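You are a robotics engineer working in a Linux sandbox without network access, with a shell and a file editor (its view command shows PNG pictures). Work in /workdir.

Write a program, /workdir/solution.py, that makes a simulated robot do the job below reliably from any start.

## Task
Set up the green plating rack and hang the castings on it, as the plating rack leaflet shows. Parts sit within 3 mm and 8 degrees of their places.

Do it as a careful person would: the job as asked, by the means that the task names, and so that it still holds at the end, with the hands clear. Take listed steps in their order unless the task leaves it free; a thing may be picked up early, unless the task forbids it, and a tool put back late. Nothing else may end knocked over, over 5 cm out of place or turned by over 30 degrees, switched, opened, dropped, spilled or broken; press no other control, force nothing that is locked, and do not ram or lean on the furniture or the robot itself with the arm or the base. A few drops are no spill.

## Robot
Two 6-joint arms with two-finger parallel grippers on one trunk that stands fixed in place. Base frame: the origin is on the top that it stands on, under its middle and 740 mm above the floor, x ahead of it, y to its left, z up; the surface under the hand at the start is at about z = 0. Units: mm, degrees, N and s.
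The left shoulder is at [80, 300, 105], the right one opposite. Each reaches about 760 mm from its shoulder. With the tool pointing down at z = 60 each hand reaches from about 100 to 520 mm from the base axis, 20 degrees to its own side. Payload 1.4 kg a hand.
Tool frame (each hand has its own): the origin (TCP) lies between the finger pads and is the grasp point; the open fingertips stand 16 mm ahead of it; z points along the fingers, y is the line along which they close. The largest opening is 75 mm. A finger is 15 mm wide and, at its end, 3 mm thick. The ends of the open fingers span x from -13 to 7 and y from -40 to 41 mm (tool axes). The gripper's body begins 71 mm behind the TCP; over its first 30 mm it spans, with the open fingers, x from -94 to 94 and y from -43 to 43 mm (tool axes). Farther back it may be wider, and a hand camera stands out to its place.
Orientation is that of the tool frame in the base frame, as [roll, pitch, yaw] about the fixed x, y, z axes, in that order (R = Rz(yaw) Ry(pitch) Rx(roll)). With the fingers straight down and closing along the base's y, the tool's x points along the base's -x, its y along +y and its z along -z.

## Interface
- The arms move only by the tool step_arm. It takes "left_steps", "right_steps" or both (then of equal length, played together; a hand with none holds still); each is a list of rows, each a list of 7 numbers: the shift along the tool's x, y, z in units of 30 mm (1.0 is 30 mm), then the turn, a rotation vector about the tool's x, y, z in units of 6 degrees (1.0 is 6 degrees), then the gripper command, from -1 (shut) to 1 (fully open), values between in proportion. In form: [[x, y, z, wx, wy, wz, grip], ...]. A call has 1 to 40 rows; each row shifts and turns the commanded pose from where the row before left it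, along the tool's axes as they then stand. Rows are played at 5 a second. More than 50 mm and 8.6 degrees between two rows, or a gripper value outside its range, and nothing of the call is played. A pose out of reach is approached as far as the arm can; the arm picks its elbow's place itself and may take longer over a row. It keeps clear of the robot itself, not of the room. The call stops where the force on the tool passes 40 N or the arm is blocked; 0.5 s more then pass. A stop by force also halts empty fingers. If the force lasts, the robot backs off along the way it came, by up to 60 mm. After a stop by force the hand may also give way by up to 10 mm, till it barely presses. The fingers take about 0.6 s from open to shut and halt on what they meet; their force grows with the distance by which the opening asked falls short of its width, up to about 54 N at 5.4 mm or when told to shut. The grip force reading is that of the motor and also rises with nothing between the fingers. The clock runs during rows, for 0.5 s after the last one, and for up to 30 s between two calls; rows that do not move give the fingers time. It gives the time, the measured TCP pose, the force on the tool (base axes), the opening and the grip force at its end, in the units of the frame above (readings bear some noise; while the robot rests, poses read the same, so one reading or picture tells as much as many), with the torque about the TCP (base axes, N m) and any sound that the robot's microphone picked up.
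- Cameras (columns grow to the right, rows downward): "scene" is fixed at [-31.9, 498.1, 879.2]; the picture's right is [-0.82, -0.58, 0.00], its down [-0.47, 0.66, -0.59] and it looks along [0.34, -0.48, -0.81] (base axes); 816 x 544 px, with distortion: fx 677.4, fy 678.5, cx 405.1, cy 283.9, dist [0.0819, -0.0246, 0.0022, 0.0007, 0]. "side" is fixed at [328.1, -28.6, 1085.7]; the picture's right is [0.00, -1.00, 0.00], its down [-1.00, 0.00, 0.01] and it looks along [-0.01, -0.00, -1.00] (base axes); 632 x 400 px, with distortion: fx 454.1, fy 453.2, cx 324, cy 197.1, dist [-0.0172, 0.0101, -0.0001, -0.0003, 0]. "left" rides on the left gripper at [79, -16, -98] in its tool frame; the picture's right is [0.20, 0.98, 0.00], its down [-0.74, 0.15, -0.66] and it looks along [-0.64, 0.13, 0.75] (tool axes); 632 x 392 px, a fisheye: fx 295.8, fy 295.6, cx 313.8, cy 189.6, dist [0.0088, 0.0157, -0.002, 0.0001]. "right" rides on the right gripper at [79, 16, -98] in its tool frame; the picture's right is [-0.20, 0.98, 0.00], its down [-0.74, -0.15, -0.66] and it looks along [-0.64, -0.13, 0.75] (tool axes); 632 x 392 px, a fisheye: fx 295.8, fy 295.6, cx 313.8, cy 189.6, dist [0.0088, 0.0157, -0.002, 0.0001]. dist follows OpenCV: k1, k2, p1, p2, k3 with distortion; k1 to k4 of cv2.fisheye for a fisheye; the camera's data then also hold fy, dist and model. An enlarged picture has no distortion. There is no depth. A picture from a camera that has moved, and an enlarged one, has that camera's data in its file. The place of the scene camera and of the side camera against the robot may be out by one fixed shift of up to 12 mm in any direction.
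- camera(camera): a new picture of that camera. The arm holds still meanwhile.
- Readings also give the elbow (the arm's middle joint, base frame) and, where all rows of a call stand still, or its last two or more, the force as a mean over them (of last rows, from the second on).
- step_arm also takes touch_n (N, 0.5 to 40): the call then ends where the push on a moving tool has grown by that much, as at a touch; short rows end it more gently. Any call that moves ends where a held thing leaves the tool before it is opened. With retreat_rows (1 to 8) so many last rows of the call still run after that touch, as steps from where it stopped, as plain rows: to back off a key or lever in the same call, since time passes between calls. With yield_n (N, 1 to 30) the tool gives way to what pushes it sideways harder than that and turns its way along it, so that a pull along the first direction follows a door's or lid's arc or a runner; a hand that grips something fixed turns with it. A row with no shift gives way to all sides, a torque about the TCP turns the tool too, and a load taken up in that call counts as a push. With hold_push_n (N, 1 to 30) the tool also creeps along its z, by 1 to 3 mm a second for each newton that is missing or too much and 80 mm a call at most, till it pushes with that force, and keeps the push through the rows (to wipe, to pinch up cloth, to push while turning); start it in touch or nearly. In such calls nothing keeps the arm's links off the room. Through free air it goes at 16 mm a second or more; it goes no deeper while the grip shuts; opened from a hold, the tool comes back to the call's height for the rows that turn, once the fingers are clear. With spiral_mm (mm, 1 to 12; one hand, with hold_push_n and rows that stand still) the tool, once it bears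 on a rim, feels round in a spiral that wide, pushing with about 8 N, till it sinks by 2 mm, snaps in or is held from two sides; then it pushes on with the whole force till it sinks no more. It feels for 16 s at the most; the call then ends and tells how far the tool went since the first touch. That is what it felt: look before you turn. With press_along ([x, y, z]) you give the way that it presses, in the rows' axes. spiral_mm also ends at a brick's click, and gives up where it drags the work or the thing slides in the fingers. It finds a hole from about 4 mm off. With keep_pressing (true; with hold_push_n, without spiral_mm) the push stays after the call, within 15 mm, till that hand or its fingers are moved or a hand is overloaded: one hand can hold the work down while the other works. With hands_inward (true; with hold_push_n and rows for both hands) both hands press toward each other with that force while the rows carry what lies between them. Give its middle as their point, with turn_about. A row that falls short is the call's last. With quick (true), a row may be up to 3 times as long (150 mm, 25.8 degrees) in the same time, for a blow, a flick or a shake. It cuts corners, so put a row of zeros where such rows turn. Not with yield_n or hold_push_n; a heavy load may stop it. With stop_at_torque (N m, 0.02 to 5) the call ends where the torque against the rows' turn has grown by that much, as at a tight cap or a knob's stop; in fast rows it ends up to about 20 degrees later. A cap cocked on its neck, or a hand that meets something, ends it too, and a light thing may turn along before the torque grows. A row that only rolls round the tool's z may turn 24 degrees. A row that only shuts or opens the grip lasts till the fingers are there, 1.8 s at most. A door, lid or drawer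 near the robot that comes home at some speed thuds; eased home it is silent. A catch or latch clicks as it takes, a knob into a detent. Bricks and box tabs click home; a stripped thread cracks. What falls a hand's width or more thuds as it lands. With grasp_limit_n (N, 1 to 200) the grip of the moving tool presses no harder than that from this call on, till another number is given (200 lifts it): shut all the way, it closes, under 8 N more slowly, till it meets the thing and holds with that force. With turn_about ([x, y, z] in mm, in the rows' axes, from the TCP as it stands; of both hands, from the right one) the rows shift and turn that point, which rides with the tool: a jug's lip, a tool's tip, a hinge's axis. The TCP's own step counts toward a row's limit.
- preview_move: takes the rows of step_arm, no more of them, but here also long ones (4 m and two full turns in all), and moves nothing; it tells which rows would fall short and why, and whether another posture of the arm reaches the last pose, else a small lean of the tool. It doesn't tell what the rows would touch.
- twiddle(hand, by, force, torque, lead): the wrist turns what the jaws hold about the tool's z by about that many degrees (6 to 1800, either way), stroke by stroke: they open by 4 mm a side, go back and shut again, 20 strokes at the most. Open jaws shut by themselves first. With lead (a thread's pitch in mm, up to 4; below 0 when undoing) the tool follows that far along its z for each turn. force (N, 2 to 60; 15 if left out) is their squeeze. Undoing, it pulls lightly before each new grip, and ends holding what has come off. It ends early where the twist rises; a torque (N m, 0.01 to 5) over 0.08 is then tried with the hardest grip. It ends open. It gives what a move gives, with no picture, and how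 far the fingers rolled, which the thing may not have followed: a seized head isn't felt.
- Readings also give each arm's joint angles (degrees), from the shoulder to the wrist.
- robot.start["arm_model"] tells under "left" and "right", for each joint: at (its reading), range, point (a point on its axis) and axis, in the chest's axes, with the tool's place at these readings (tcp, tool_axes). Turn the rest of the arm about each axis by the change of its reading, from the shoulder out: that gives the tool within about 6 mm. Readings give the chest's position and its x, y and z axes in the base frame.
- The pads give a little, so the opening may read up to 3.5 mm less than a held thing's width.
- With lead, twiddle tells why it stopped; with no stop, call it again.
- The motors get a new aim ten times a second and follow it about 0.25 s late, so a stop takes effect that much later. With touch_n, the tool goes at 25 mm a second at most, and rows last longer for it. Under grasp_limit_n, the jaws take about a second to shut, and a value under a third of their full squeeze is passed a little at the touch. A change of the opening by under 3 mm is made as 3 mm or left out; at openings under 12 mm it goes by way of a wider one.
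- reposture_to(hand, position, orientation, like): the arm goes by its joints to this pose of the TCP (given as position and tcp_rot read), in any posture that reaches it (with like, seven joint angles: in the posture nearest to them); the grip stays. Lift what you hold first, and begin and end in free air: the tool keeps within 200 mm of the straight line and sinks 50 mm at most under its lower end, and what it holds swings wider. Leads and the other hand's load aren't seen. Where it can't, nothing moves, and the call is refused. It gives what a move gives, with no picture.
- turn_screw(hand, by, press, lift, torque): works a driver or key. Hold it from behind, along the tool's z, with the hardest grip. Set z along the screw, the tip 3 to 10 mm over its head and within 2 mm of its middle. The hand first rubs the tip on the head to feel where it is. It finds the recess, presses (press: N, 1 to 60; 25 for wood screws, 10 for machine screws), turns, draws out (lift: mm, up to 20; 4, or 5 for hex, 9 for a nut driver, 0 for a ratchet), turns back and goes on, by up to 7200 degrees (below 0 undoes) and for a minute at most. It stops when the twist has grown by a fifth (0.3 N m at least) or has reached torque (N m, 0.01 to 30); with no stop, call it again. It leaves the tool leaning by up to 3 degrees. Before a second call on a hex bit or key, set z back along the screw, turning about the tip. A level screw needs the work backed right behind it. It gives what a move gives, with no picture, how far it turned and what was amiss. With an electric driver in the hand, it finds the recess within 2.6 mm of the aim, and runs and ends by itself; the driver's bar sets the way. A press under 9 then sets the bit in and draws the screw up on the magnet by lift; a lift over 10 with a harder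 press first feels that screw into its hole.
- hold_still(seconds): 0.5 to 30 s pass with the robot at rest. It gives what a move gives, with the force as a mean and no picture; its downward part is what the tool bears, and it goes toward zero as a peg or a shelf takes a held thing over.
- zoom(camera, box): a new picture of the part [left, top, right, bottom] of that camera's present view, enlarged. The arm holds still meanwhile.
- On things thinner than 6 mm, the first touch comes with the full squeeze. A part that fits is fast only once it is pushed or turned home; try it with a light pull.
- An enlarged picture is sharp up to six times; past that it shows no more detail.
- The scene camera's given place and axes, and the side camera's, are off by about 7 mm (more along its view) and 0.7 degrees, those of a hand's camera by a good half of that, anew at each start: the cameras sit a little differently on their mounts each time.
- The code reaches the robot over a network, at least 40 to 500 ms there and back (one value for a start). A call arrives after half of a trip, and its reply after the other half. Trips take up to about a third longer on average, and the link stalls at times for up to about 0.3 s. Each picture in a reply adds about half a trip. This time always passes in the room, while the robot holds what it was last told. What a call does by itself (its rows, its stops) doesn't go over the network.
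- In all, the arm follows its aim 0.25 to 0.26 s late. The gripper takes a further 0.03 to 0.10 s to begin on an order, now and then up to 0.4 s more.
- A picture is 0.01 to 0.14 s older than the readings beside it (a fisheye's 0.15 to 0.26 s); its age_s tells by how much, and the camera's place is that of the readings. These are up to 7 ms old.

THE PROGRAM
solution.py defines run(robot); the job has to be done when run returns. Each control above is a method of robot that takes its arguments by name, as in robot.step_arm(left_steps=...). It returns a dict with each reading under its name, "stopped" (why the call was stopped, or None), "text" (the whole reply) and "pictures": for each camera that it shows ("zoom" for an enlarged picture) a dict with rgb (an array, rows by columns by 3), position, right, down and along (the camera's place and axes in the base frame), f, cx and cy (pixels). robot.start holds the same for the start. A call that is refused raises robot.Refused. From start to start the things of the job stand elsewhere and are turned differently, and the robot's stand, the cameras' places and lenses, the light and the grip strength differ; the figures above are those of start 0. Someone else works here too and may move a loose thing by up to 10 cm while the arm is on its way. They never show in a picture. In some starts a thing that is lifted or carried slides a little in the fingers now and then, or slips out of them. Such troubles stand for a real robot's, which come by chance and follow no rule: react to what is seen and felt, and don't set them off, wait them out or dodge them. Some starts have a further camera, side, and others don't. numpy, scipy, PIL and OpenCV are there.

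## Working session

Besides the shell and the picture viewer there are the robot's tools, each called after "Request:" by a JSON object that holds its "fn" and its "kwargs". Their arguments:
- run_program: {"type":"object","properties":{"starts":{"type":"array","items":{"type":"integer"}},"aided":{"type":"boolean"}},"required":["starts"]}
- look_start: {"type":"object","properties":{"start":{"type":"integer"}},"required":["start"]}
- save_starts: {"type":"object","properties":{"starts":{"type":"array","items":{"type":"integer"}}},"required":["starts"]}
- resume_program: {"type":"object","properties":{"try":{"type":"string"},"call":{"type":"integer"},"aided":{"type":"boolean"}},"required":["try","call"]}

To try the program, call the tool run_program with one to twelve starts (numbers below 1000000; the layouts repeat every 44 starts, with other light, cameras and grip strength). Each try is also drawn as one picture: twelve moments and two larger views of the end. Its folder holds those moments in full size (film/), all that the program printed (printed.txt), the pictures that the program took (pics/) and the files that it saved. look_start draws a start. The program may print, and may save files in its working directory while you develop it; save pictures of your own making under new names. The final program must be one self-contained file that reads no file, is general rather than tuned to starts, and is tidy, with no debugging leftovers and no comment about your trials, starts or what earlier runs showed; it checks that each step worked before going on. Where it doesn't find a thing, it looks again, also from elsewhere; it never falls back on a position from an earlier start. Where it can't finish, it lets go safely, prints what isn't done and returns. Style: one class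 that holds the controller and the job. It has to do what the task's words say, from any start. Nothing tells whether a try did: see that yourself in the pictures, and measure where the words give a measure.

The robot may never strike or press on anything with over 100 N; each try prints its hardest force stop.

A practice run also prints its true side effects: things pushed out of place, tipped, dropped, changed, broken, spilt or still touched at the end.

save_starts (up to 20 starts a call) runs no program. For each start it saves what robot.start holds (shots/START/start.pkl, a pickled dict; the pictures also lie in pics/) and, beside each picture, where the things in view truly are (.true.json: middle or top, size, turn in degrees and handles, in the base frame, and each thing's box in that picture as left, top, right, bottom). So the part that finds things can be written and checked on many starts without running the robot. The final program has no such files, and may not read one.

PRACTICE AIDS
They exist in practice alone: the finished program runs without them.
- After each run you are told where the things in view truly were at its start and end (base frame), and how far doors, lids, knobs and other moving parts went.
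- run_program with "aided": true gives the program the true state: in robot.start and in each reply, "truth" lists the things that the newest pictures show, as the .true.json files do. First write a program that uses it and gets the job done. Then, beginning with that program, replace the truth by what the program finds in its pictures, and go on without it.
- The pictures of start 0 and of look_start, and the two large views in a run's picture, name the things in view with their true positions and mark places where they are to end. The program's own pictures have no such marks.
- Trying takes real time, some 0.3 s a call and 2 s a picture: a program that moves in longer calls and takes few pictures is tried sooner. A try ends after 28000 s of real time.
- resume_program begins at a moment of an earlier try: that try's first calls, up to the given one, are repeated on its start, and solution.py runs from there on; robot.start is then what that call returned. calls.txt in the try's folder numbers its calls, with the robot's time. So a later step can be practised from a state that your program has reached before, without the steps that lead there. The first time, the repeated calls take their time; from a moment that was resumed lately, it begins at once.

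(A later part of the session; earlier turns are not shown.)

Request:
{"fn": "look_start", "kwargs": {"start": 27}}

```text
t: 0.0
left_position: [397.0, 294.8, 114.0]
left_tcp_rot: [-179.5, -0.8, -179.7]
left_force: [0.3, -0.3, 0.4]
left_moment: [-0.01, -0.01, 0.0]
left_gripper_width: 75.0
left_grip_force: 0.0
left_joint angles: [0.5, 25.1, 0.0, 76.4, 79.2, 89.5, 0.8]
left_elbow: [191.8, 299.0, 343.9]
right_position: [397.8, -294.4, 121.3]
right_tcp_rot: [179.4, -1.3, 179.9]
right_force: [0.5, 0.6, -0.1]
right_moment: [0.0, 0.03, 0.02]
right_gripper_width: 75.0
right_grip_force: 0.0
right_joint angles: [0.6, 25.9, 0.0, 73.7, 81.7, 89.4, 0.7]
right_elbow: [195.9, -299.2, 341.9]
chest position: [0.2, -0.1, 105.0]
chest axes: [[1.0, 0.0, 0.0], [0.0, 1.0, 0.0], [0.0, 0.0, 1.0]]
pictures: runs/012_start27/pics/000_scene.png, runs/012_start27/pics/000_right.png, runs/012_start27/pics/000_left.png, runs/012_start27/pics/000_side.png
```

```bash
cd /workdir && python3 -c "
import cv2,numpy as np
a=cv2.imread('shots/27/pics/000_scene.png');b=cv2.imread('shots/0/pics/000_scene.png')
c=np.hstack([a[60:400,200:640],b[60:400,200:640]]);cv2.imwrite('m.png',cv2.resize(c,None,fx=2,fy=2,interpolation=cv2.INTER_CUBIC))"
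```

```text
(no output)
```

View /workdir/m.png

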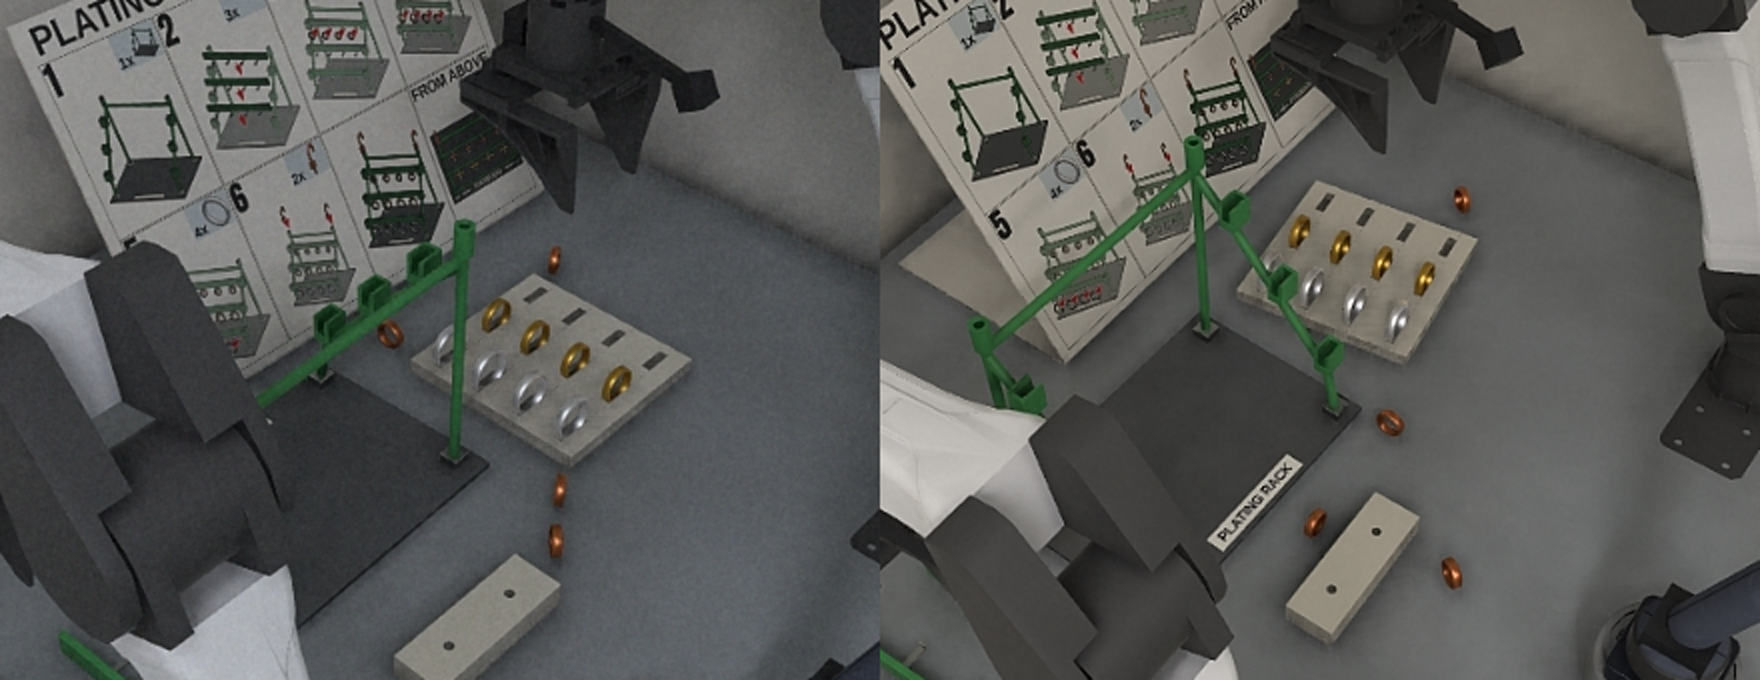

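```bash
cd /workdir
cat > t.py <<'E'
def run(robot):
    b=B(robot);h='left'
    def ex(r): return [l for l in r['text'].split('\n') if not l.startswith(('left_','right_','t:','chest','left joints','right joints'))]
    r=robot.preview_move(left_steps=[[0,0,0,0,0,0,1]]);print(r.keys(),r['text'])
    r=robot.preview_move(left_steps=[[0,0,-1,0,0,0,1]]*6);print(r['text'])
    q=np.array([30,0,80,70,0,0.]);T=fk(h,q)
    for k in range(2):
        for d in(6,-6):
            b.goq(h,q+d);b.goq(h,q,still=2);print('lag',d,(q-b.q(h)).round(2))
        b.last=robot.reposture_to(hand=h,position=T[:3,3].tolist(),orientation=Rot.from_matrix(T[:3,:3]).as_euler('xyz',degrees=True).tolist())
        print('rep',b.last['t'],ex(b.last),(q-b.q(h)).round(2))
    print(b.last['text'])
E
cat base1.py t.py > solution.py
```

```text
(no output)
```

Request:
{"fn": "run_program", "kwargs": {"starts": [0], "aided": true}}

```text
start 0: the program ran to its end; ended at 18 s after 12 calls; force stops 0; side effects: none; picture: runs/013_start0/film.png
truly, at the start (base frame, mm): plating rack frame middle [393.0, 29.0, 108.0], turned -92.0 degrees; pronged bar middle [368.0, 214.0, 9.0], turned -4.0 degrees; pronged bar middle [418.0, 280.0, 9.0], turned 1.0 degrees; pronged bar middle [398.0, 354.0, 9.0], turned -5.0 degrees; cast ring middle [273.0, -87.0, 12.0], turned 178.0 degrees; cast ring middle [163.0, 4.0, 12.0], turned -35.0 degrees; cast ring middle [355.0, -337.0, 12.0], turned 143.0 degrees; cast ring middle [269.0, 26.0, 12.0], turned 91.0 degrees; cast medium hoop middle [329.0, -228.0, 20.0], turned -83.0 degrees; cast medium hoop middle [368.0, -223.0, 20.0], turned -83.0 degrees; cast medium hoop middle [408.0, -218.0, 20.0], turned -83.0 degrees; cast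 medium hoop middle [448.0, -213.0, 20.0], turned -83.0 degrees; cast large hoop middle [322.0, -172.0, 23.0], turned -83.0 degrees; cast large hoop middle [361.0, -167.0, 23.0], turned -83.0 degrees; cast large hoop middle [401.0, -162.0, 23.0], turned -83.0 degrees; cast large hoop middle [441.0, -157.0, 23.0], turned -83.0 degrees
truly, at the end (base frame, mm): plating rack frame middle [393.0, 29.0, 108.0], turned -92.0 degrees; pronged bar middle [368.0, 214.0, 9.0], turned -4.0 degrees; pronged bar middle [418.0, 280.0, 9.0], turned 1.0 degrees; pronged bar middle [398.0, 354.0, 9.0], turned -5.0 degrees; cast ring middle [273.0, -87.0, 12.0], turned 178.0 degrees; cast ring middle [163.0, 4.0, 12.0], turned -35.0 degrees; cast ring middle [355.0, -337.0, 12.0], turned 143.0 degrees; cast ring middle [269.0, 26.0, 12.0], turned 91.0 degrees; cast medium hoop middle [329.0, -228.0, 20.0], turned -83.0 degrees; cast medium hoop middle [368.0, -223.0, 20.0], turned -83.0 degrees; cast medium hoop middle [408.0, -218.0, 20.0], turned -83.0 degrees; cast medium hoop middle [448.0, -213.0, 20.0], turned -83.0 degrees; cast large hoop middle [322.0, -172.0, 23.0], turned -83.0 degrees; cast large hoop middle [361.0, -167.0, 23.0], turned -83.0 degrees; cast large hoop middle [401.0, -162.0, 23.0], turned -83.0 degrees; cast large hoop middle [441.0, -157.0, 23.0], turned -83.0 degrees
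dict_keys(['stopped', 'text', 'every row is in reach', 'truth', 'pictures']) every row is in reach
left hand would fall short: row 2, 3, 4, 5, 6 (row 2: joint 4 at its end (1 is at the shoulder); short by 25.0 mm and 0.0 degrees; no clear posture reaches the last pose from here; it does with the tool turned by [0.0, -30.0, 0.0] degrees about the base axes)
lag 6 [-0.64 -0.42 -1.04 -0.44 -0.94 -0.83]
lag -6 [0.3  0.31 1.14 0.45 0.81 0.51]
rep 10.0 [] [0.35 0.32 0.54 0.44 0.84 0.56]
lag 6 [-0.59 -0.74 -1.04 -0.64 -1.01 -0.79]
lag -6 [0.44 0.61 0.59 0.89 0.9  0.8 ]
rep 17.9 [] [0.43 0.63 0.57 0.89 0.9  0.79]
t: 17.9
left_position: [351.4, 467.6, 248.4]
left_tcp_rot: [179.6, 32.1, -149.5]
left_force: [0.0, -0.6, 2.0]
left_moment: [0.07, -0.03, 0.05]
left_gripper_width: 74.9
left_grip_force: 0.0
left_joint angles: [-29.5, -0.6, 0.0, 79.4, 69.1, 91.0, 0.8]
left_elbow: [75.0, 308.0, 368.9]
right_position: [398.4, -294.1, 121.3]
right_tcp_rot: [179.4, -1.2, 179.8]
right_force: [0.5, 0.6, 0.7]
right_moment: [-0.01, -0.01, 0.02]
right_gripper_width: 74.9
right_grip_force: 0.0
right_joint angles: [0.6, 26.0, 0.0, 73.6, 81.6, 89.4, 0.8]
right_elbow: [196.0, -299.0, 342.0]
chest position: [-0.2, 0.1, 104.9]
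chest axes: [[1.0, 0.0, 0.0], [0.0, 1.0, 0.0], [0.0, 0.0, 1.0]]
```

```bash
cd /workdir; cat ba3.py; cat ba_rack.py | head -30; python3 ba3.py 2>&1 | tail -30
```

```text
from vis0 import *
import json
_,obs=pickle.load(open('rack_ba2.pkl','rb'));W=T_([393,29,0],rv([0,0,-2]));O={o['k']:W@np.linalg.inv(o['T']) for o in obs}
L=pickle.load(open('runs/006_start0/log.pkl','rb'));inv=np.linalg.inv
Z=dict(json.load(open('runs/002_start0/pics/008_zoom.json')),rgb=cv2.imread('runs/002_start0/pics/008_zoom.png')[...,::-1].copy())
def bp(p,C,u,z): d=C[:3,:3]@[u[0]-p['cx'],u[1]-p['cy'],p['f']];return C[:3,3]+d*(z-C[2,3])/d[2]
H=[]
for c,s,t in(((138,140),(187,138),(113,191)),((275,331),(279,376),(220,304))):
    c,s,t=[bp(Z,O[28],u,6) for u in(c,s,t)];z=unit(c-s);x=unit(t-c-z*(z@(t-c)));H.append(T_(c,np.array([x,np.cross(z,x),z]).T));print(c,z,x)
P=dict(cx=6,cy=6,ch=7,rs=2.8,ls=24,r=2.7,h=23,R=13,e=9,a=0)
def build(P):
    g=type('o',(),P);an=np.radians(np.arange(0,181,22.5));pts=[[0,0,g.ch]]+[[g.R-g.R*np.cos(a),0,g.h+g.R*np.sin(a)] for a in an]+[[2*g.R+g.a,0,g.h-g.e]]
    return join([box([-g.cx,-g.cy,-g.ch],[g.cx,g.cy,g.ch],.6,1.5),rod([0,0,-g.ls],[0,0,-g.ch],g.rs,1.5,'a')]+[rod(a,b,g.r,1.5,'b'*(i==9)) for i,(a,b) in enumerate(zip(pts,pts[1:]))])
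S=build(P);ob=[dict(p=Z,T=inv(O[28])@h) for h in H]
for k,h in((8,H[0]),(9,H[1])):
    p=L[k]['pic'];F=feat(p,'c');T=shift(p,S,inv(T_([-4,0,-5])@camT(p))@h,F,140,30);T,c=fit(p,S,T,F);ob.append(dict(p=p,T=T))
P=bundle(build,P,[k for k in P if k!='R'],ob,'c',4,(8,5),5);print({k:round(float(v),2) for k,v in P.items()})
for o in ob[:2]: print((O[28]@o['T'])[2].round(2))
im=[draw(o['p'],build(P),o['T']) for o in ob[2:]]
im.append(rect(Z,H[0][:3,3],H[0][:3,0],H[0][:3,2],(-16,40),(-30,44),8.5,O[28],5))
R=rv([0,0,-4]);im.append(np.vstack([rect(L[25]['pic'],[368,214,z],R[:,0],R[:,1],(-125,125),(-25,25),2.5,O[28],10) for z in(2,18)]+[cv2.resize(L[14]['pic']['rgb'][::-1,::-1,::-1][60:370,300:632],None,fx=1.25,fy=1.25,interpolation=cv2.INTER_CUBIC)[:380].repeat(1,1)[:,np.minimum(np.arange(625),414)]]))
cv2.imwrite('m.png',tile(im,2))
# arm error model
def fk2(h,q):
    R=rv([0,0,q[0]]); p=np.array([60,300*SG[h],104.9])+R@[20,0,0];A=[(I3[2],p),(R[:,1],p)]
    R=R@rv([0,q[1],0]); p=p+R@[0,0,264];A.append((R[:,1],p))
    R=R@rv([0,q[2],0]); p=p+R@[-60,0,245];A.append((R[:,1],p))
    R=R@rv([0,q[3],0]); p=p+R@[0,0,74];A.append((R[:,0],p))
    R=R@rv([q[4],0,0])@rv([0,0,q[5]]);A.append((R[:,2],p))
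    M=[(1.4,(A[1][1]+A[2][1])/2,1),(1,(A[2][1]+A[3][1])/2,2),(.8,(A[3][1]+p)/2,3),(.8,p+R@[3,0,70],5)]
    return np.array([sum(m*9.81e-3*np.cross(c-o,[0,0,-1])@a for m,c,k in M if k>=j) for j,(a,o) in enumerate(A)])
st=pickle.load(open('shots/0/start.pkl','rb'))
for h in SG:
  M0=inv(T_(st[h+'_position'],rpy(st[h+'_tcp_rot'])))@camT(st['pictures'][h])
  D=[(ik(h,T_(o['e']['read'][h+'_position'],rpy(o['e']['read'][h+'_tcp_rot']))),ik(h,o['e']['cmd'][h]),O[o['k']]) for o in obs if o['e']['cam']==h]
  for sg,sb in((1e-4,1e-4),(.3,1e-4),(.3,.3)):
    def res(x):
        r=[]
        for q,qc,C in D:
            t=fk2(h,q);A=T_(x[24:27],rv([0,0,x[27]]))@fk(h,q+x[:6]+x[12:18]*t+x[18:24]*np.sign(qc-q));Bm=C@inv(M0)@T_(x[6:9],rv(x[9:12]))
            r.append(np.r_[(A-Bm)[:3,3]/.5,lg(A[:3,:3]@Bm[:3,:3].T)/.15])
        return np.r_[np.concatenate(r),x/np.r_[[3]*6,[3]*3,[.4]*3,[sg]*6,[sb]*6,[3]*3,.1]]
    r=least_squares(res,np.zeros(28));e=r.fun[:-28].reshape(-1,6)*([.5]*3+[.15]*3);print(h,e.std(0).round(2))
  print(r.x[:24].reshape(4,6).round(2),r.x[24:].round(1))
from vis0 import *
P=dict(y=107.5,xr=63,xf=-72,r=4,rc=3.5,zc=193,xc=63,zt=215,rs=7,zs=195,x0=-61,dx=44.5,z0=73,dz=51,ph=22,pw=7.5,yi=98,yo=119,zf=10,ax=0,az=-19,bx=0,bz=-19,cx=63,cz=193,fx=0,fz=-19,rb=.7)
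def build(P):
    g=type('o',(),P);L=[rod([g.xc,-g.y,g.zc],[g.xc,g.y,g.zc],g.rc)]
    for s in(-1,1):
        y=s*g.y;L+=[rod([g.xr,y,g.zf+2],[g.xr,y,g.zc],g.r),rod([g.xr,y,g.zs],[g.xr,y,g.zt],g.rs,2,'ab'),rod([g.xf,y,g.zf+2],[g.x0+g.fx,y,g.z0+g.fz],g.r)]
        for k in range(3):
            x,z=g.x0+k*g.dx,g.z0+k*g.dz
            L.append(box([x-g.pw,s*g.yi,z-g.ph],[x+g.pw,s*g.yo,z],g.rb))
            L.append(rod([x+g.ax,y,z+g.az],[x+g.dx+g.bx,y,z+g.dz+g.bz] if k<2 else [g.cx,y,g.cz],g.r))
    return join(L)
if __name__=='__main__':
  L=[e for r in('005','006') for e in pickle.load(open(f'runs/{r}_start0/log.pkl','rb')) if e['tag']=='rack']
  W=T_([393,29,0],rv([0,0,-2]));obs=[];S=build(P)
  for k,e in enumerate(L):
    p=e['pic'];F=feat(p,'green');T=np.linalg.inv(camT(p))@W
    if k in(0,10,11,21): continue
    T=shift(p,S,T,F);T,c=fit(p,S,T,F,(16,12,12,8,8,5,3));obs.append(dict(p=p,T=T,c=c,e=e,k=k))
  print([round(o['c']['good'],2) for o in obs])
  free=[k for k in P if k not in('y','xr','zt','zf','az','bz','cz','fz','rb')]
  P=bundle(build,P,free,obs,'green',3,(12,8));P=bundle(build,P,free,obs,'green',3,(5,3))
  print({k:round(float(v),2) for k,v in P.items()});S=build(P)
  for o in obs:
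    C=W@np.linalg.inv(o['T']);C0=camT(o['p']);print(o['k'],o['e']['cam'],o['c']['n'],round(o['c']['good'],2),np.median(abs(o['c']['e'])).round(2),(C[:3,3]-C0[:3,3]).round(1),lg(C[:3,:3]@C0[:3,:3].T).round(1))
  pickle.dump((P,obs),open('rack_ba.pkl','wb'))
  cv2.imwrite('m.png',tile([draw(o['p'],S,o['T']) for o in obs if o['k'] in(5,24,26,27)],2))
[190.47261956 192.4826664    6.        ] [-0.04351373  0.99905283  0.        ] [-0.99905283 -0.04351373  0.        ]
[ 91.99765265 121.76575111   6.        ] [0.99596671 0.08972354 0.        ] [-0.08972354  0.99596671  0.        ]
{'cx': 5.89, 'cy': 5.91, 'ch': 6.83, 'rs': 2.94, 'ls': 23.24, 'r': 2.75, 'h': 26.27, 'R': 13.0, 'e': 10.12, 'a': -0.05}
[  0.09   0.99  -0.06 -31.21]
[ 0.01  0.99 -0.11  1.38]
left [0.51 0.83 0.61 0.12 0.18 0.13]
left [0.48 0.85 0.46 0.1  0.15 0.13]
left [0.29 0.42 0.34 0.09 0.06 0.07]
[[ 0.27 -0.32 -0.16  2.47  0.01  2.5 ]
 [ 1.94  3.77  1.43 -0.41  0.   -0.09]
 [ 0.    0.03  0.1   0.17  0.12  0.  ]
 [-0.15 -0.07 -0.06 -0.11 -0.12 -0.18]] [ 7.4 -1.6 -2.1 -0. ]
right [0.79 1.19 0.61 0.31 0.25 0.34]
right [0.75 1.18 0.48 0.26 0.17 0.32]
right [0.47 0.54 0.35 0.21 0.09 0.25]
[[ 0.58 -1.13  0.56  0.16  0.32  0.76]
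 [-3.41 -2.41 -2.14  0.06  0.28  0.01]
 [ 0.    0.08 -0.02  0.3   0.21  0.02]
 [-0.18 -0.03  0.01 -0.16 -0.23 -0.29]] [ 2.3 -1.4 -1.9  0. ]
```

```bash
cd /workdir && mkdir -p old src && mv an.py ba2.py base0.py chk.py kfit.py rack_ba.pkl m2.png m_scene.png m_side.png old/ 
cat > src/p0.py <<'E'
"""Sets up the plating rack: three bars, twelve castings and two hooks.

Every thing is found by fitting the outline of its shape to enlarged pictures.  The rack's frame doubles as the
gauge by which the arms and the cameras are calibrated.  Lengths are in mm, angles in degrees, poses are 4 x 4.
"""
import itertools
from types import SimpleNamespace as Bag

import cv2
import numpy as np
from numpy.linalg import inv, norm
from scipy.spatial import ConvexHull
from scipy.spatial.transform import Rotation

# ---------------------------------------------------------------- poses and kinematics

UP = np.array([0., 0., 1.])
JOINTS = [((60, 300, 104.9), 2), ((20, 0, 0), 1), ((0, 0, 264), 1), ((-60, 0, 245), 1), ((0, 0, 74), 0),
          ((0, 0, 0), 2)]  # each joint's offset from the one before, and its axis
TCP = np.array([44, 0, 166.27])
LOWEST = np.array([-148., -88, 25, -88, -84, -118])
HIGHEST = np.array([148., 118, 175, 88, 84, 118])


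def unit(v):
    v = np.asarray(v, float)
    return v / (norm(v, axis=-1, keepdims=True) + 1e-12)


def frame(x=0., y=0., z=0., rx=0., ry=0., rz=0.):
    """The pose with this position and rotation vector."""
    pose = np.eye(4)
    pose[:3, :3] = cv2.Rodrigues(np.radians([rx, ry, rz]))[0]
    pose[:3, 3] = x, y, z
    return pose


def twist(pose):
    """The six numbers from which frame() makes this pose."""
    return np.r_[pose[:3, 3], np.degrees(cv2.Rodrigues(pose[:3, :3].copy())[0].ravel())]


def apply(pose, points):
    return np.asarray(points, float) @ pose[:3, :3].T + pose[:3, 3]


def heading(pose):
    return np.degrees(np.arctan2(pose[1, 0], pose[0, 0]))


def spread(sigmas, about=np.eye(4)):
    """The covariance of a small motion whose six parts are independent in the frame `about`."""
    axes, origin = about[:3, :3], about[:3, 3]
    carry = np.kron(np.eye(2), axes)
    carry[:3, 3:] = np.radians(np.cross(origin, axes.T).T)
    return carry @ np.diag(np.square(sigmas)) @ carry.T


def chain(side, q):
    """The frames of the six joints and of the tool."""
    pose, frames = np.eye(4), []
    for (offset, axis), angle in zip(JOINTS, np.radians(q)):
        step, a, b = np.eye(4), (axis + 1) % 3, (axis + 2) % 3
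        step[a, a] = step[b, b] = np.cos(angle)
        step[b, a], step[a, b] = np.sin(angle), -np.sin(angle)
        step[:3, 3] = offset[0], side * offset[1], offset[2]
        pose = pose @ step
        frames.append(pose)
    tool = pose.copy()
    tool[:3, 3] = apply(pose, TCP)
    return np.array(frames + [tool])


def joint_axes(frames):
    return np.array([pose[:3, axis] for pose, (_, axis) in zip(frames, JOINTS)])


def jacobian(frames, point):
    """Shift of `point` and turn of the tool, in base axes, for a degree of each joint."""
    axes = joint_axes(frames)
    return np.vstack([np.radians(np.cross(axes, point - frames[:6, :3, 3])).T, axes.T])


def gravity(frames):
    """The rough torque (N m) that the arm's own weight puts on each joint."""
    at = frames[:6, :3, 3]
    masses = np.array([0, 1.4, 1., .8, 0, .8])
    centres = np.vstack([(at[:5] + at[1:]) / 2, apply(frames[5], [3, 0, 70])])
    levers = np.einsum('jk,jkc->jc', np.triu(np.tile(masses, (6, 1))), centres[None] - at[:, None])
    return 9.81e-3 * (np.cross(UP, levers) * joint_axes(frames)).sum(1)


def angles_for(side, pose):
    """The joint angles for one tool pose or a stack of them; NaN where it is out of reach."""
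    axes = pose[..., :3, :3]
    wrist = pose[..., :3, 3] - axes @ TCP - np.multiply(JOINTS[0][0], [1, side, 1])
    swing = np.arctan2(wrist[..., 1], wrist[..., 0])
    cos, sin = np.cos(swing)[..., None], np.sin(swing)[..., None]
    out, across = cos * axes[..., 0, :] + sin * axes[..., 1, :], cos * axes[..., 1, :] - sin * axes[..., 0, :]
    pitch = np.arctan2(out[..., 2], axes[..., 2, 2]) % (2 * np.pi)
    reach = np.hypot(wrist[..., 0], wrist[..., 1]) - 20 - 74 * np.sin(pitch)
    height = wrist[..., 2] - 74 * np.cos(pitch)
    upper, fore = 264, np.hypot(60, 245)
    bend = (reach ** 2 + height ** 2 - upper ** 2 - fore ** 2) / (2 * upper * fore)
    bend = np.arccos(np.where(abs(bend) <= 1, bend, np.nan))
    shoulder = np.arctan2(reach, height) - np.arctan2(fore * np.sin(bend), upper + fore * np.cos(bend))
    elbow = bend + np.arctan2(60, 245)
    return np.degrees(np.stack([swing, shoulder, elbow, pitch - shoulder - elbow,
                                -np.arcsin(np.clip(across[..., 2], -1, 1)),
                                np.arctan2(across[..., 0], across[..., 1])], -1))


def leeway(q):
    """How many degrees are left to the nearest joint limit."""
    return np.nan_to_num(np.minimum(q - LOWEST, HIGHEST - q), nan=-99.).min(-1)

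E
cat > src/p1.py <<'E'

# ---------------------------------------------------------------- shapes
# A shape has edges (rows of point, tangent, two limits for the outward normal, radius), convex hulls that
# paint it into a picture, and rounded boxes (pose, half sizes and radius) for keeping clear of it.

CORNERS = np.array(list(itertools.product((-1., 1.), repeat=3)))


def edge_rows(points, tangent, limit_a=0., limit_b=0., radius=0.):
    rows = np.zeros((len(points), 13))
    rows[:, :3], rows[:, 3:6], rows[:, 6:9], rows[:, 9:12], rows[:, 12] = points, tangent, limit_a, limit_b, radius
    return rows


def dotted(a, b, spacing):
    count = max(1, round(norm(b - a) / spacing))
    return a + (b - a) * ((np.arange(count) + .5) / count)[:, None]


def convex(points, spacing=3., radius=0.):
    points = np.array(points, float)
    hull, edges = ConvexHull(points), []
    for i, neighbours in enumerate(hull.neighbors):
        for j in neighbours[neighbours > i]:
            m, n = hull.equations[[i, j], :3]
            if m @ n < .9999:
                a, b = points[np.intersect1d(hull.simplices[i], hull.simplices[j])]
                edges.append(edge_rows(dotted(a, b, spacing), unit(b - a), m - n * (m @ n), n - m * (m @ n), radius))
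    return Bag(edges=np.vstack(edges), hulls=[points], boxes=[])


def brick(corner_a, corner_b, spacing=3., radius=.5):
    middle, half = np.add(corner_a, corner_b) / 2, abs(np.subtract(corner_a, corner_b)) / 2 - radius
    return Bag(edges=convex(middle + CORNERS * half, spacing, radius).edges,
               hulls=[middle + CORNERS * (half + .7 * radius)], boxes=[(frame(*middle), [*half, radius])])


def rod(a, b, radius, spacing=4., ends=False):
    a, b = np.array(a, float), np.array(b, float)
    pose, along = frame(*(a + b) / 2), unit(b - a)
    first = unit(np.cross(along, np.eye(3)[np.argmin(abs(along))]))
    pose[:3, :3] = np.array([first, np.cross(along, first), along]).T
    angles = np.arange(16)[:, None] * np.pi / 8
    spokes = np.cos(angles) * pose[:3, 0] + np.sin(angles) * pose[:3, 1]
    edges = [edge_rows(dotted(a, b, spacing), along, radius=radius)]
    if ends:
        edges += [edge_rows(end + radius * spokes, np.cross(along, spokes), way, spokes)
                  for end, way in ((a, -along), (b, along))]
    size = [radius / 4, radius / 4, max(0, norm(b - a) / 2 - .75 * radius), .75 * radius]
    return Bag(edges=np.vstack(edges), hulls=[np.vstack([a + radius * spokes, b + radius * spokes])],
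               boxes=[(pose, size if ends else [0, 0, norm(b - a) / 2, radius])])


def union(pieces, colour):
    boxes = [box for piece in pieces for box in piece.boxes]
    hulls = np.array([np.resize(hull, (32, 3)) for piece in pieces for hull in piece.hulls])
    low, high = hulls.min((0, 1)), hulls.max((0, 1))
    edges = np.vstack([piece.edges for piece in pieces])
    sparse = np.unique((edges[:, :3] / 6).round(), axis=0, return_index=True)[1]
    return Bag(edges=edges, hulls=hulls, colour=colour, middle=(low + high) / 2, half=(high - low) / 2,
               box_poses=np.array([inv(pose) for pose, _ in boxes]), box_sizes=np.array([size for _, size in boxes]),
               balls=edges[sparse][:, [0, 1, 2, 12]])


# The rack's frame has its origin under the middle of its plate, x to the back and y to the left.
POCKETS = [(-59.9, 77.06), (-14.9, 127.06), (30.1, 177.06)]  # x and top, from the low bar to the top bar
POCKET_DEPTH = 15.
POST_X, POST_Y, POST_TOP = 64., 108., 215.
PRONGS = (-78., -26., 26., 78.)
RADIUS = {'ring': 11.5, 'medium hoop': 15., 'large hoop': 18.}
WALL = 2.5


def rack_shape():
    pieces = [rod([63.9, -POST_Y, 190.3], [63.9, POST_Y, 190.3], 3.7)]
    rail_tops = [(x + 5.8, top - 19) for x, top in POCKETS[1:]] + [(67.2, 187.3)]
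    for side in (-1, 1):
        y = side * POST_Y
        pieces += [rod([POST_X, y, 12], [POST_X, y, 193], 3.77), rod([-69.2, y, 12], [-58.4, y, 58], 3.77),
                   rod([POST_X, y, 193.3], [POST_X, y, POST_TOP], 6.76, 2, ends=True)]
        for (x, top), (rail_x, rail_z) in zip(POCKETS, rail_tops):
            pieces += [brick([x - 7.46, side * 100.1, top - 22.7], [x + 7.46, side * 119.8, top]),
                       rod([x + 6.3, y, top - 19], [rail_x, y, rail_z], 3.77)]
        for x in (-70, POST_X):
            pieces[0].boxes += brick([x - 8, y - 8, 0], [x + 8, y + 8, 10]).boxes
    pieces[0].boxes += brick([-85, -125, -9], [85, 125, 4]).boxes
    return union(pieces, 'green')


def bar_shape():
    """Origin in the middle of the bar, y along it, prongs toward -x."""
    pieces = [brick([-3, -115.5, -9], [3, 115.5, 9], 2)]
    for y in PRONGS:
        pieces += [brick([-25, y - 2.5, -9], [-2, y + 2.5, -7], 2), brick([-25, y - 2.5, -9], [-23, y + 2.5, -4.5], 2)]
    return union(pieces, 'green')


def casting_shape(radius, colour):
    """Origin in the middle, axis along x."""
    section = [(way * x, radius - depth) for way in (-1, 1) for x, depth in ((3.3, WALL), (3.5, 1.1), (1.6, 0.))]
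    angles = np.linspace(0, 2 * np.pi, 25)
    pieces = [convex([[x, r * np.cos(a), r * np.sin(a)] for x, r in section for a in pair], 1.6)
              for pair in zip(angles, angles[1:])]
    pieces[0].boxes = [(frame(rx=angle), [2.5, radius - 1, .4 * radius - 1, 1]) for angle in (0, 45, 90, 135)]
    return union(pieces, colour)


def hook_shape():
    """Origin in the middle of the collar, stem toward -z, curl toward +x."""
    curl = [[13 - 13 * np.cos(a), 0, 26 + 13 * np.sin(a)] for a in np.linspace(0, np.pi, 9)]
    wire = [[0, 0, 6.9]] + curl
    pieces = [brick([-5.9, -5.9, -6.9], [5.9, 5.9, 6.9], 1.5), rod([0, 0, -23.8], [0, 0, -6.9], 2.9, 1.5, ends=True),
              rod(curl[-1], [26, 0, 16], 2.75, 1.5, ends=True)]
    return union(pieces + [rod(a, b, 2.75, 1.5) for a, b in zip(wire, wire[1:])], 'copper')


SHAPES = {'frame': rack_shape(), 'bar': bar_shape(), 'hook': hook_shape(),
          'ring': casting_shape(RADIUS['ring'], 'copper'),
          'medium hoop': casting_shape(RADIUS['medium hoop'], 'gold'),
          'large hoop': casting_shape(RADIUS['large hoop'], 'silver'),
          'tray': union([brick([-80, -76, 0], [80, 76, 12])], 'pale')}

# A finger's cross-sections in the tool frame: z, from x, to x, and its inner and outer face beyond the opening.
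FINGER = np.array([[16, -4, 6.5, 0, 2.5], [-8, -26, 7, 0, 8], [-36, -54, 7.5, 0, 19], [-52, -94, 8, 0, 27],
                   [-66, -94, 8, 0, 28]])


def finger_hulls(opening):
    return np.array([[[x, way * (opening / 2 + y), cut[0]] for cut in pair for x in cut[1:3] for y in cut[3:]]
                     for way in (-1, 1) for pair in zip(FINGER, FINGER[1:])])


def hand_balls(side, opening):
    """Balls (x, y, z, radius) that cover the hand, with a margin that grows away from the fingertips."""
    balls = []
    for z in (16, 12, 7, 1, -6, -15, -25, -36, -44, -52, -64):
        low, high, inner, outer = (np.interp(-z, -FINGER[:, 0], FINGER[:, k]) for k in range(1, 5))
        margin = .5 + .07 * (16 - z)
        balls += [[x, way * (opening / 2 + y), z, margin] for way in (-1, 1) for y in (inner, outer)
                  for x in np.linspace(low, high, 2 + int((high - low) / (7 + 2 * margin)))]
    balls += [[x, y, -74, 20] for x in np.linspace(-83, -4, 5) for y in np.linspace(-32, 32, 4)]
    balls += [[-44, 0, z, 42] for z in (-105, -135, -166)] + [[-82, 0, -97, 27]]
    balls += [[-15 + 103 * k, -18 * side * k, -120 + 12 * k, 16] for k in np.linspace(0, .8, 6)]
    return np.array(balls + [[88, -18 * side, -108, 24]])


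def box_distance(points, half):
    outside = abs(points) - half
    return norm(np.maximum(outside, 0), axis=-1) + np.minimum(outside.max(-1), 0)


def gap_to(shape, pose, balls, enough):
    """The least distance from the balls to a shape, or `enough` where it is more."""
    points = (balls[:, :3] - pose[:3, 3]) @ pose[:3, :3]
    near = box_distance(points - shape.middle, shape.half) - balls[:, 3] < enough + shape.half.max() / 5
    if not near.any():
        return enough
    local = points[near] @ shape.box_poses[:, :3, :3].transpose(0, 2, 1) + shape.box_poses[:, None, :3, 3]
    sizes = shape.box_sizes[:, None]
    return min(enough, (box_distance(local, sizes[..., :3]) - sizes[..., 3] - balls[near, 3]).min())

E
cat > src/p2.py <<'E'

# ---------------------------------------------------------------- fitting shapes to pictures
# A view is a picture without distortion: rgb, f, centre, the camera's pose, and a mask of what the robot hides.

EDGE_STRENGTH = {'green': .03, 'copper': .035, 'gold': .035, 'silver': .025, 'pale': .02, 'dark': .03}


def pixels(view, local):
    return local[..., :2] / np.maximum(local[..., 2:], 1) * view.f + view.centre


def project(view, points):
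    return pixels(view, apply(inv(view.pose), points))


def ground(view, pixel, height):
    """Where the ray through a pixel is at that height."""
    ray = view.pose[:3, :3] @ np.r_[pixel - view.centre, view.f]
    return view.pose[:3, 3] + ray * (height - view.pose[2, 3]) / min(ray[2], -1e-3)


def sample(image, at, outside=0):
    return cv2.remap(image, at.astype(np.float32), None, cv2.INTER_LINEAR, borderValue=outside)


def paint(view, hulls, pose=np.eye(4), mask=None):
    """Marks the pixels that these hulls cover."""
    mask = np.zeros(view.rgb.shape[:2], np.uint8) if mask is None else mask
    local = apply(inv(view.pose) @ pose, hulls)
    corners = np.clip(pixels(view, local[local[..., 2].max(1) > 20]), -2e4, 2e4)
    for hull in (corners * 8).round().astype(np.int32):
        cv2.fillConvexPoly(mask, cv2.convexHull(hull), 1, cv2.LINE_8, 3)
    return mask


def grown(mask, by):
    return cv2.dilate(mask, np.ones((2 * int(by) + 1,) * 2, np.uint8))


def tint(view, colour):
    """A picture that is the brighter the more a pixel has of this colour."""
    if colour not in view.cache:
        red, green, blue = cv2.split(cv2.GaussianBlur(view.rgb.astype(np.float32), (0, 0), .9))
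        if colour == 'green':
            value = (green - np.maximum(red, blue)) / (green + 30)
        elif colour in ('copper', 'gold'):
            value = (red - blue) / (red + blue + 25)
        else:
            value = np.log(red + green + blue + 90) * (-1 if colour == 'dark' else 1)
        view.cache[colour] = value
    return view.cache[colour]


def edge_response(view, colour, at, normals):
    """How well the picture shows, at each pixel in `at`, an edge of that colour with that row's normal (1: just)."""
    if ('slope', colour) not in view.cache:
        value = tint(view, colour) / (-8 * EDGE_STRENGTH[colour])
        view.cache['slope', colour] = np.dstack([cv2.Sobel(value, -1, 1, 0), cv2.Sobel(value, -1, 0, 1)])
    slope = sample(view.cache['slope', colour], at)
    nx, ny = normals.astype(np.float32).T[:, :, None]
    across, along = slope[..., 0] * nx + slope[..., 1] * ny, slope[..., 1] * nx - slope[..., 0] * ny
    return (abs(across) if colour == 'silver' else across) - .8 * abs(along)


def outline(view, shape, pose, hidden):
    """The visible points of a shape's outline: in its own frame, as pixels, with their outward normals."""
    to_camera = inv(view.pose) @ pose
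    edges = shape.edges
    normals = unit(np.cross(edges[:, 3:6], edges[:, :3] - inv(to_camera)[:3, 3]))
    edges, normals = np.vstack([edges, edges]), np.vstack([normals, -normals])
    keep = ((normals * edges[:, 6:9]).sum(1) >= 0) & ((normals * edges[:, 9:12]).sum(1) >= 0)
    points = (edges[:, :3] + normals * edges[:, 12:])[keep]
    normals = unit(normals[keep] @ to_camera[:2, :3].T)
    local = apply(to_camera, points)
    at = pixels(view, local)
    keep = np.nonzero((local[:, 2] > 20) & (at > 5).all(1) & (at < np.subtract(hidden.shape[::-1], 6)).all(1))[0]
    covered = paint(view, shape.hulls, pose, hidden.copy())
    for step in (1.7, 3.5):
        probe = (at[keep] + step * normals[keep]).round().astype(int)
        keep = keep[covered[probe[:, 1], probe[:, 0]] == 0]
    return points[keep], at[keep], normals[keep]


def sensitivity(view, pose, points, normals):
    """How far each point's pixel moves along its normal for a small motion of the shape."""
    to_camera = inv(view.pose) @ pose
    local = apply(to_camera, points)
    rows = np.c_[normals, -(normals * local[:, :2]).sum(1) / local[:, 2]] * view.f / local[:, 2:] @ to_camera[:3, :3]
    return np.c_[rows, np.radians(np.cross(points, rows))]


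def slide(view, shape, pose, cov, hidden):
    """Moves a pose, within what its covariance allows, by the shift in the picture that suits its outline best."""
    points, at, normals = outline(view, shape, pose, hidden)
    if len(points) < 12:
        return pose
    moves = sensitivity(view, pose, np.tile(points.mean(0), (2, 1)), np.eye(2))
    blur = moves @ cov @ moves.T + np.eye(2)
    reach = np.minimum(np.ceil(1.5 * np.sqrt(np.diag(blur))), 45)
    shifts = 2 * np.mgrid[-reach[0]:reach[0] + 1, -reach[1]:reach[1] + 1].transpose(1, 2, 0)
    some = slice(None, None, 1 + len(at) // 160)
    response = edge_response(view, shape.colour, at[some, None] + shifts.reshape(-1, 2), normals[some])
    score = cv2.GaussianBlur(np.clip(response, 0, 1.5).mean(0).reshape(shifts.shape[:2]), (0, 0), .8)
    score = score * np.exp(-.03 * (shifts @ inv(blur) * shifts).sum(-1))
    return pose @ frame(*cov @ moves.T @ inv(blur) @ shifts.reshape(-1, 2)[score.argmax()])


def nearest_edges(view, colour, at, normals, reach):
    """For each outline pixel, how far along its normal the likeliest edge lies, and whether there is one."""
    steps = np.arange(-reach - 1., reach + 2)
    response = edge_response(view, colour, at[:, None] + steps[:, None] * normals[:, None], normals)
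    before, here, after = response[:, :-2], response[:, 1:-1], response[:, 2:]
    merit = ((here >= before) & (here > after) & (here > 1)) * np.sqrt(abs(here)) * np.exp(-(steps[1:-1] / reach) ** 2)
    best = np.arange(len(at)), merit.argmax(1)
    bend = np.minimum(before[best] - 2 * here[best] + after[best], -1e-6)
    return steps[1:-1][best[1]] + np.clip((before[best] - after[best]) / (2 * bend), -.5, .5), merit[best] > 0


def fit(view, shape, guess, cov, hidden, reaches=(12, 9, 7, 5, 4, 3), start=None):
    """Fits a shape's pose to a view.  The score is the share of its visible outline that lies on an edge."""
    pose = slide(view, shape, guess, cov, hidden) if start is None else start
    prior = information = inv(cov)
    for reach in reaches:
        points, at, normals = outline(view, shape, pose, hidden)
        count = len(points)
        if count < 12:
            return Bag(pose=guess, cov=cov, score=0., count=count)
        offsets, found = nearest_edges(view, shape.colour, at, normals, reach)
        points, normals, targets = points[found], normals[found], (at + offsets[:, None] * normals)[found]
        for _ in range(3):
            misses = ((targets - project(view, apply(pose, points))) * normals).sum(1)
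            weights = (3 / reach) ** 2 / (1 + (4 * misses / reach) ** 2) / 2
            rows = sensitivity(view, pose, points, normals)
            information = rows.T @ (rows * weights[:, None]) + prior
            pull = rows.T @ (weights * misses) - prior @ twist(inv(guess) @ pose)
            pose = pose @ frame(*np.linalg.solve(information, pull))
    return Bag(pose=pose, cov=inv(information), score=(abs(misses) < 1.5).sum() / count, count=count)

E
cat > dv.py <<'E'
import pickle,json,glob,time,sys
for f in sorted(glob.glob('/workdir/src/p*.py')): exec(compile(open(f).read(),f,'exec'))
np.set_printoptions(suppress=True,linewidth=200,precision=2)
def mkview(p,C=None,k=1):
    if C is None:
        R=np.array([p['right'],p['down'],p['along']]).T;u,_,v=np.linalg.svd(R);C=frame(*p['position']);C[:3,:3]=u@v
    rgb=p['rgb'] if k==1 else cv2.resize(p['rgb'],None,fx=k,fy=k,interpolation=cv2.INTER_AREA)
    return Bag(rgb=rgb,f=p['f']*k,centre=(np.array([p['cx'],p['cy']])+.5)*k-.5,pose=C,cache={},hidden=np.zeros(rgb.shape[:2],np.uint8))
def over(v,items,size=420,crop=True,hidden=None,txt=''):
    hd=v.hidden if hidden is None else hidden
    U=[outline(v,s,T,hd)[1] for s,T in items];h,w=v.rgb.shape[:2];lo=np.zeros(2);n=max(h,w)
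    if crop and items:
        a=np.clip(project(v,apply(items[0][1],items[0][0].hulls.reshape(-1,3))),0,[w,h]);n=min(n,np.ptp(a,axis=0).max()*1.35+16);lo=(a.min(0)+a.max(0)-n)/2
    z=size/n;g=(255*(v.rgb[...,::-1]/255.)**.7).astype(np.uint8);g[...,0][hd>0]=g[...,0][hd>0]*.7+60
    im=cv2.warpAffine(g,np.array([[z,0,-z*lo[0]],[0,z,-z*lo[1]]]),(size,size if crop and items else int(h*z)),flags=cv2.INTER_CUBIC)
    for u in U:
        for x in u: cv2.circle(im,tuple(((x-lo)*z*8).round().astype(int)),6,(255,0,255),-1,16,3)
    cv2.putText(im,txt,(2,12),0,.42,(0,255,255));return im
def tile(ims,n):
    h=max(i.shape[0] for i in ims);w=max(i.shape[1] for i in ims);M=np.zeros((h*((len(ims)+n-1)//n),w*n,3),np.uint8)
    for k,i in enumerate(ims): M[k//n*h:k//n*h+i.shape[0],k%n*w:k%n*w+i.shape[1]]=i
    return M
def show(ims,n=4): cv2.imwrite('/workdir/m.png',tile(ims,n))
E
cat > x.py <<'E'
from dv import *
L=pickle.load(open('runs/006_start0/log.pkl','rb'))
print([(i,e['cam'],e['tag']) for i,e in enumerate(L)])
L5=pickle.load(open('runs/005_start0/log.pkl','rb'));print([(i,e['cam'],e['tag'],e['read'][e['cam']+'_gripper_width'] if e['cam'] in('left','right') else 0) for i,e in enumerate(L5) if e['tag']!='rack'])
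show([over(mkview(e['pic']),[],230,txt=str(i)) for i,e in enumerate(L) if e['tag']!='rack']+[over(mkview(e['pic']),[],230,txt='5:'+str(i)) for i,e in enumerate(L5) if e['tag']!='rack'],7)
E
python3 x.py
```

```text
[(0, 'right', 'rack'), (1, 'right', 'close'), (2, 'right', 'close'), (3, 'right', 'rack'), (4, 'right', 'rack'), (5, 'right', 'close'), (6, 'right', 'close'), (7, 'right', 'rack'), (8, 'right', 'close'), (9, 'right', 'close'), (10, 'right', 'close'), (11, 'right', 'close'), (12, 'right', 'close'), (13, 'right', 'close'), (14, 'right', 'close'), (15, 'left', 'close'), (16, 'left', 'rack'), (17, 'left', 'rack'), (18, 'left', 'close'), (19, 'left', 'close'), (20, 'left', 'close'), (21, 'left', 'close'), (22, 'side', 'rack'), (23, 'scene', 'rack'), (24, 'side', 'leaf'), (25, 'side', 'bars'), (26, 'scene', 'bars')]
[(22, 'side', 'hand', 0), (23, 'right', 'fing', 74.9), (24, 'side', 'hand', 0), (25, 'side', 'hand', 0), (26, 'right', 'fing', 0.0), (27, 'side', 'hand', 0), (28, 'side', 'hand', 0), (29, 'side', 'hand', 0), (30, 'side', 'hand', 0), (31, 'side', 'hand', 0)]
```

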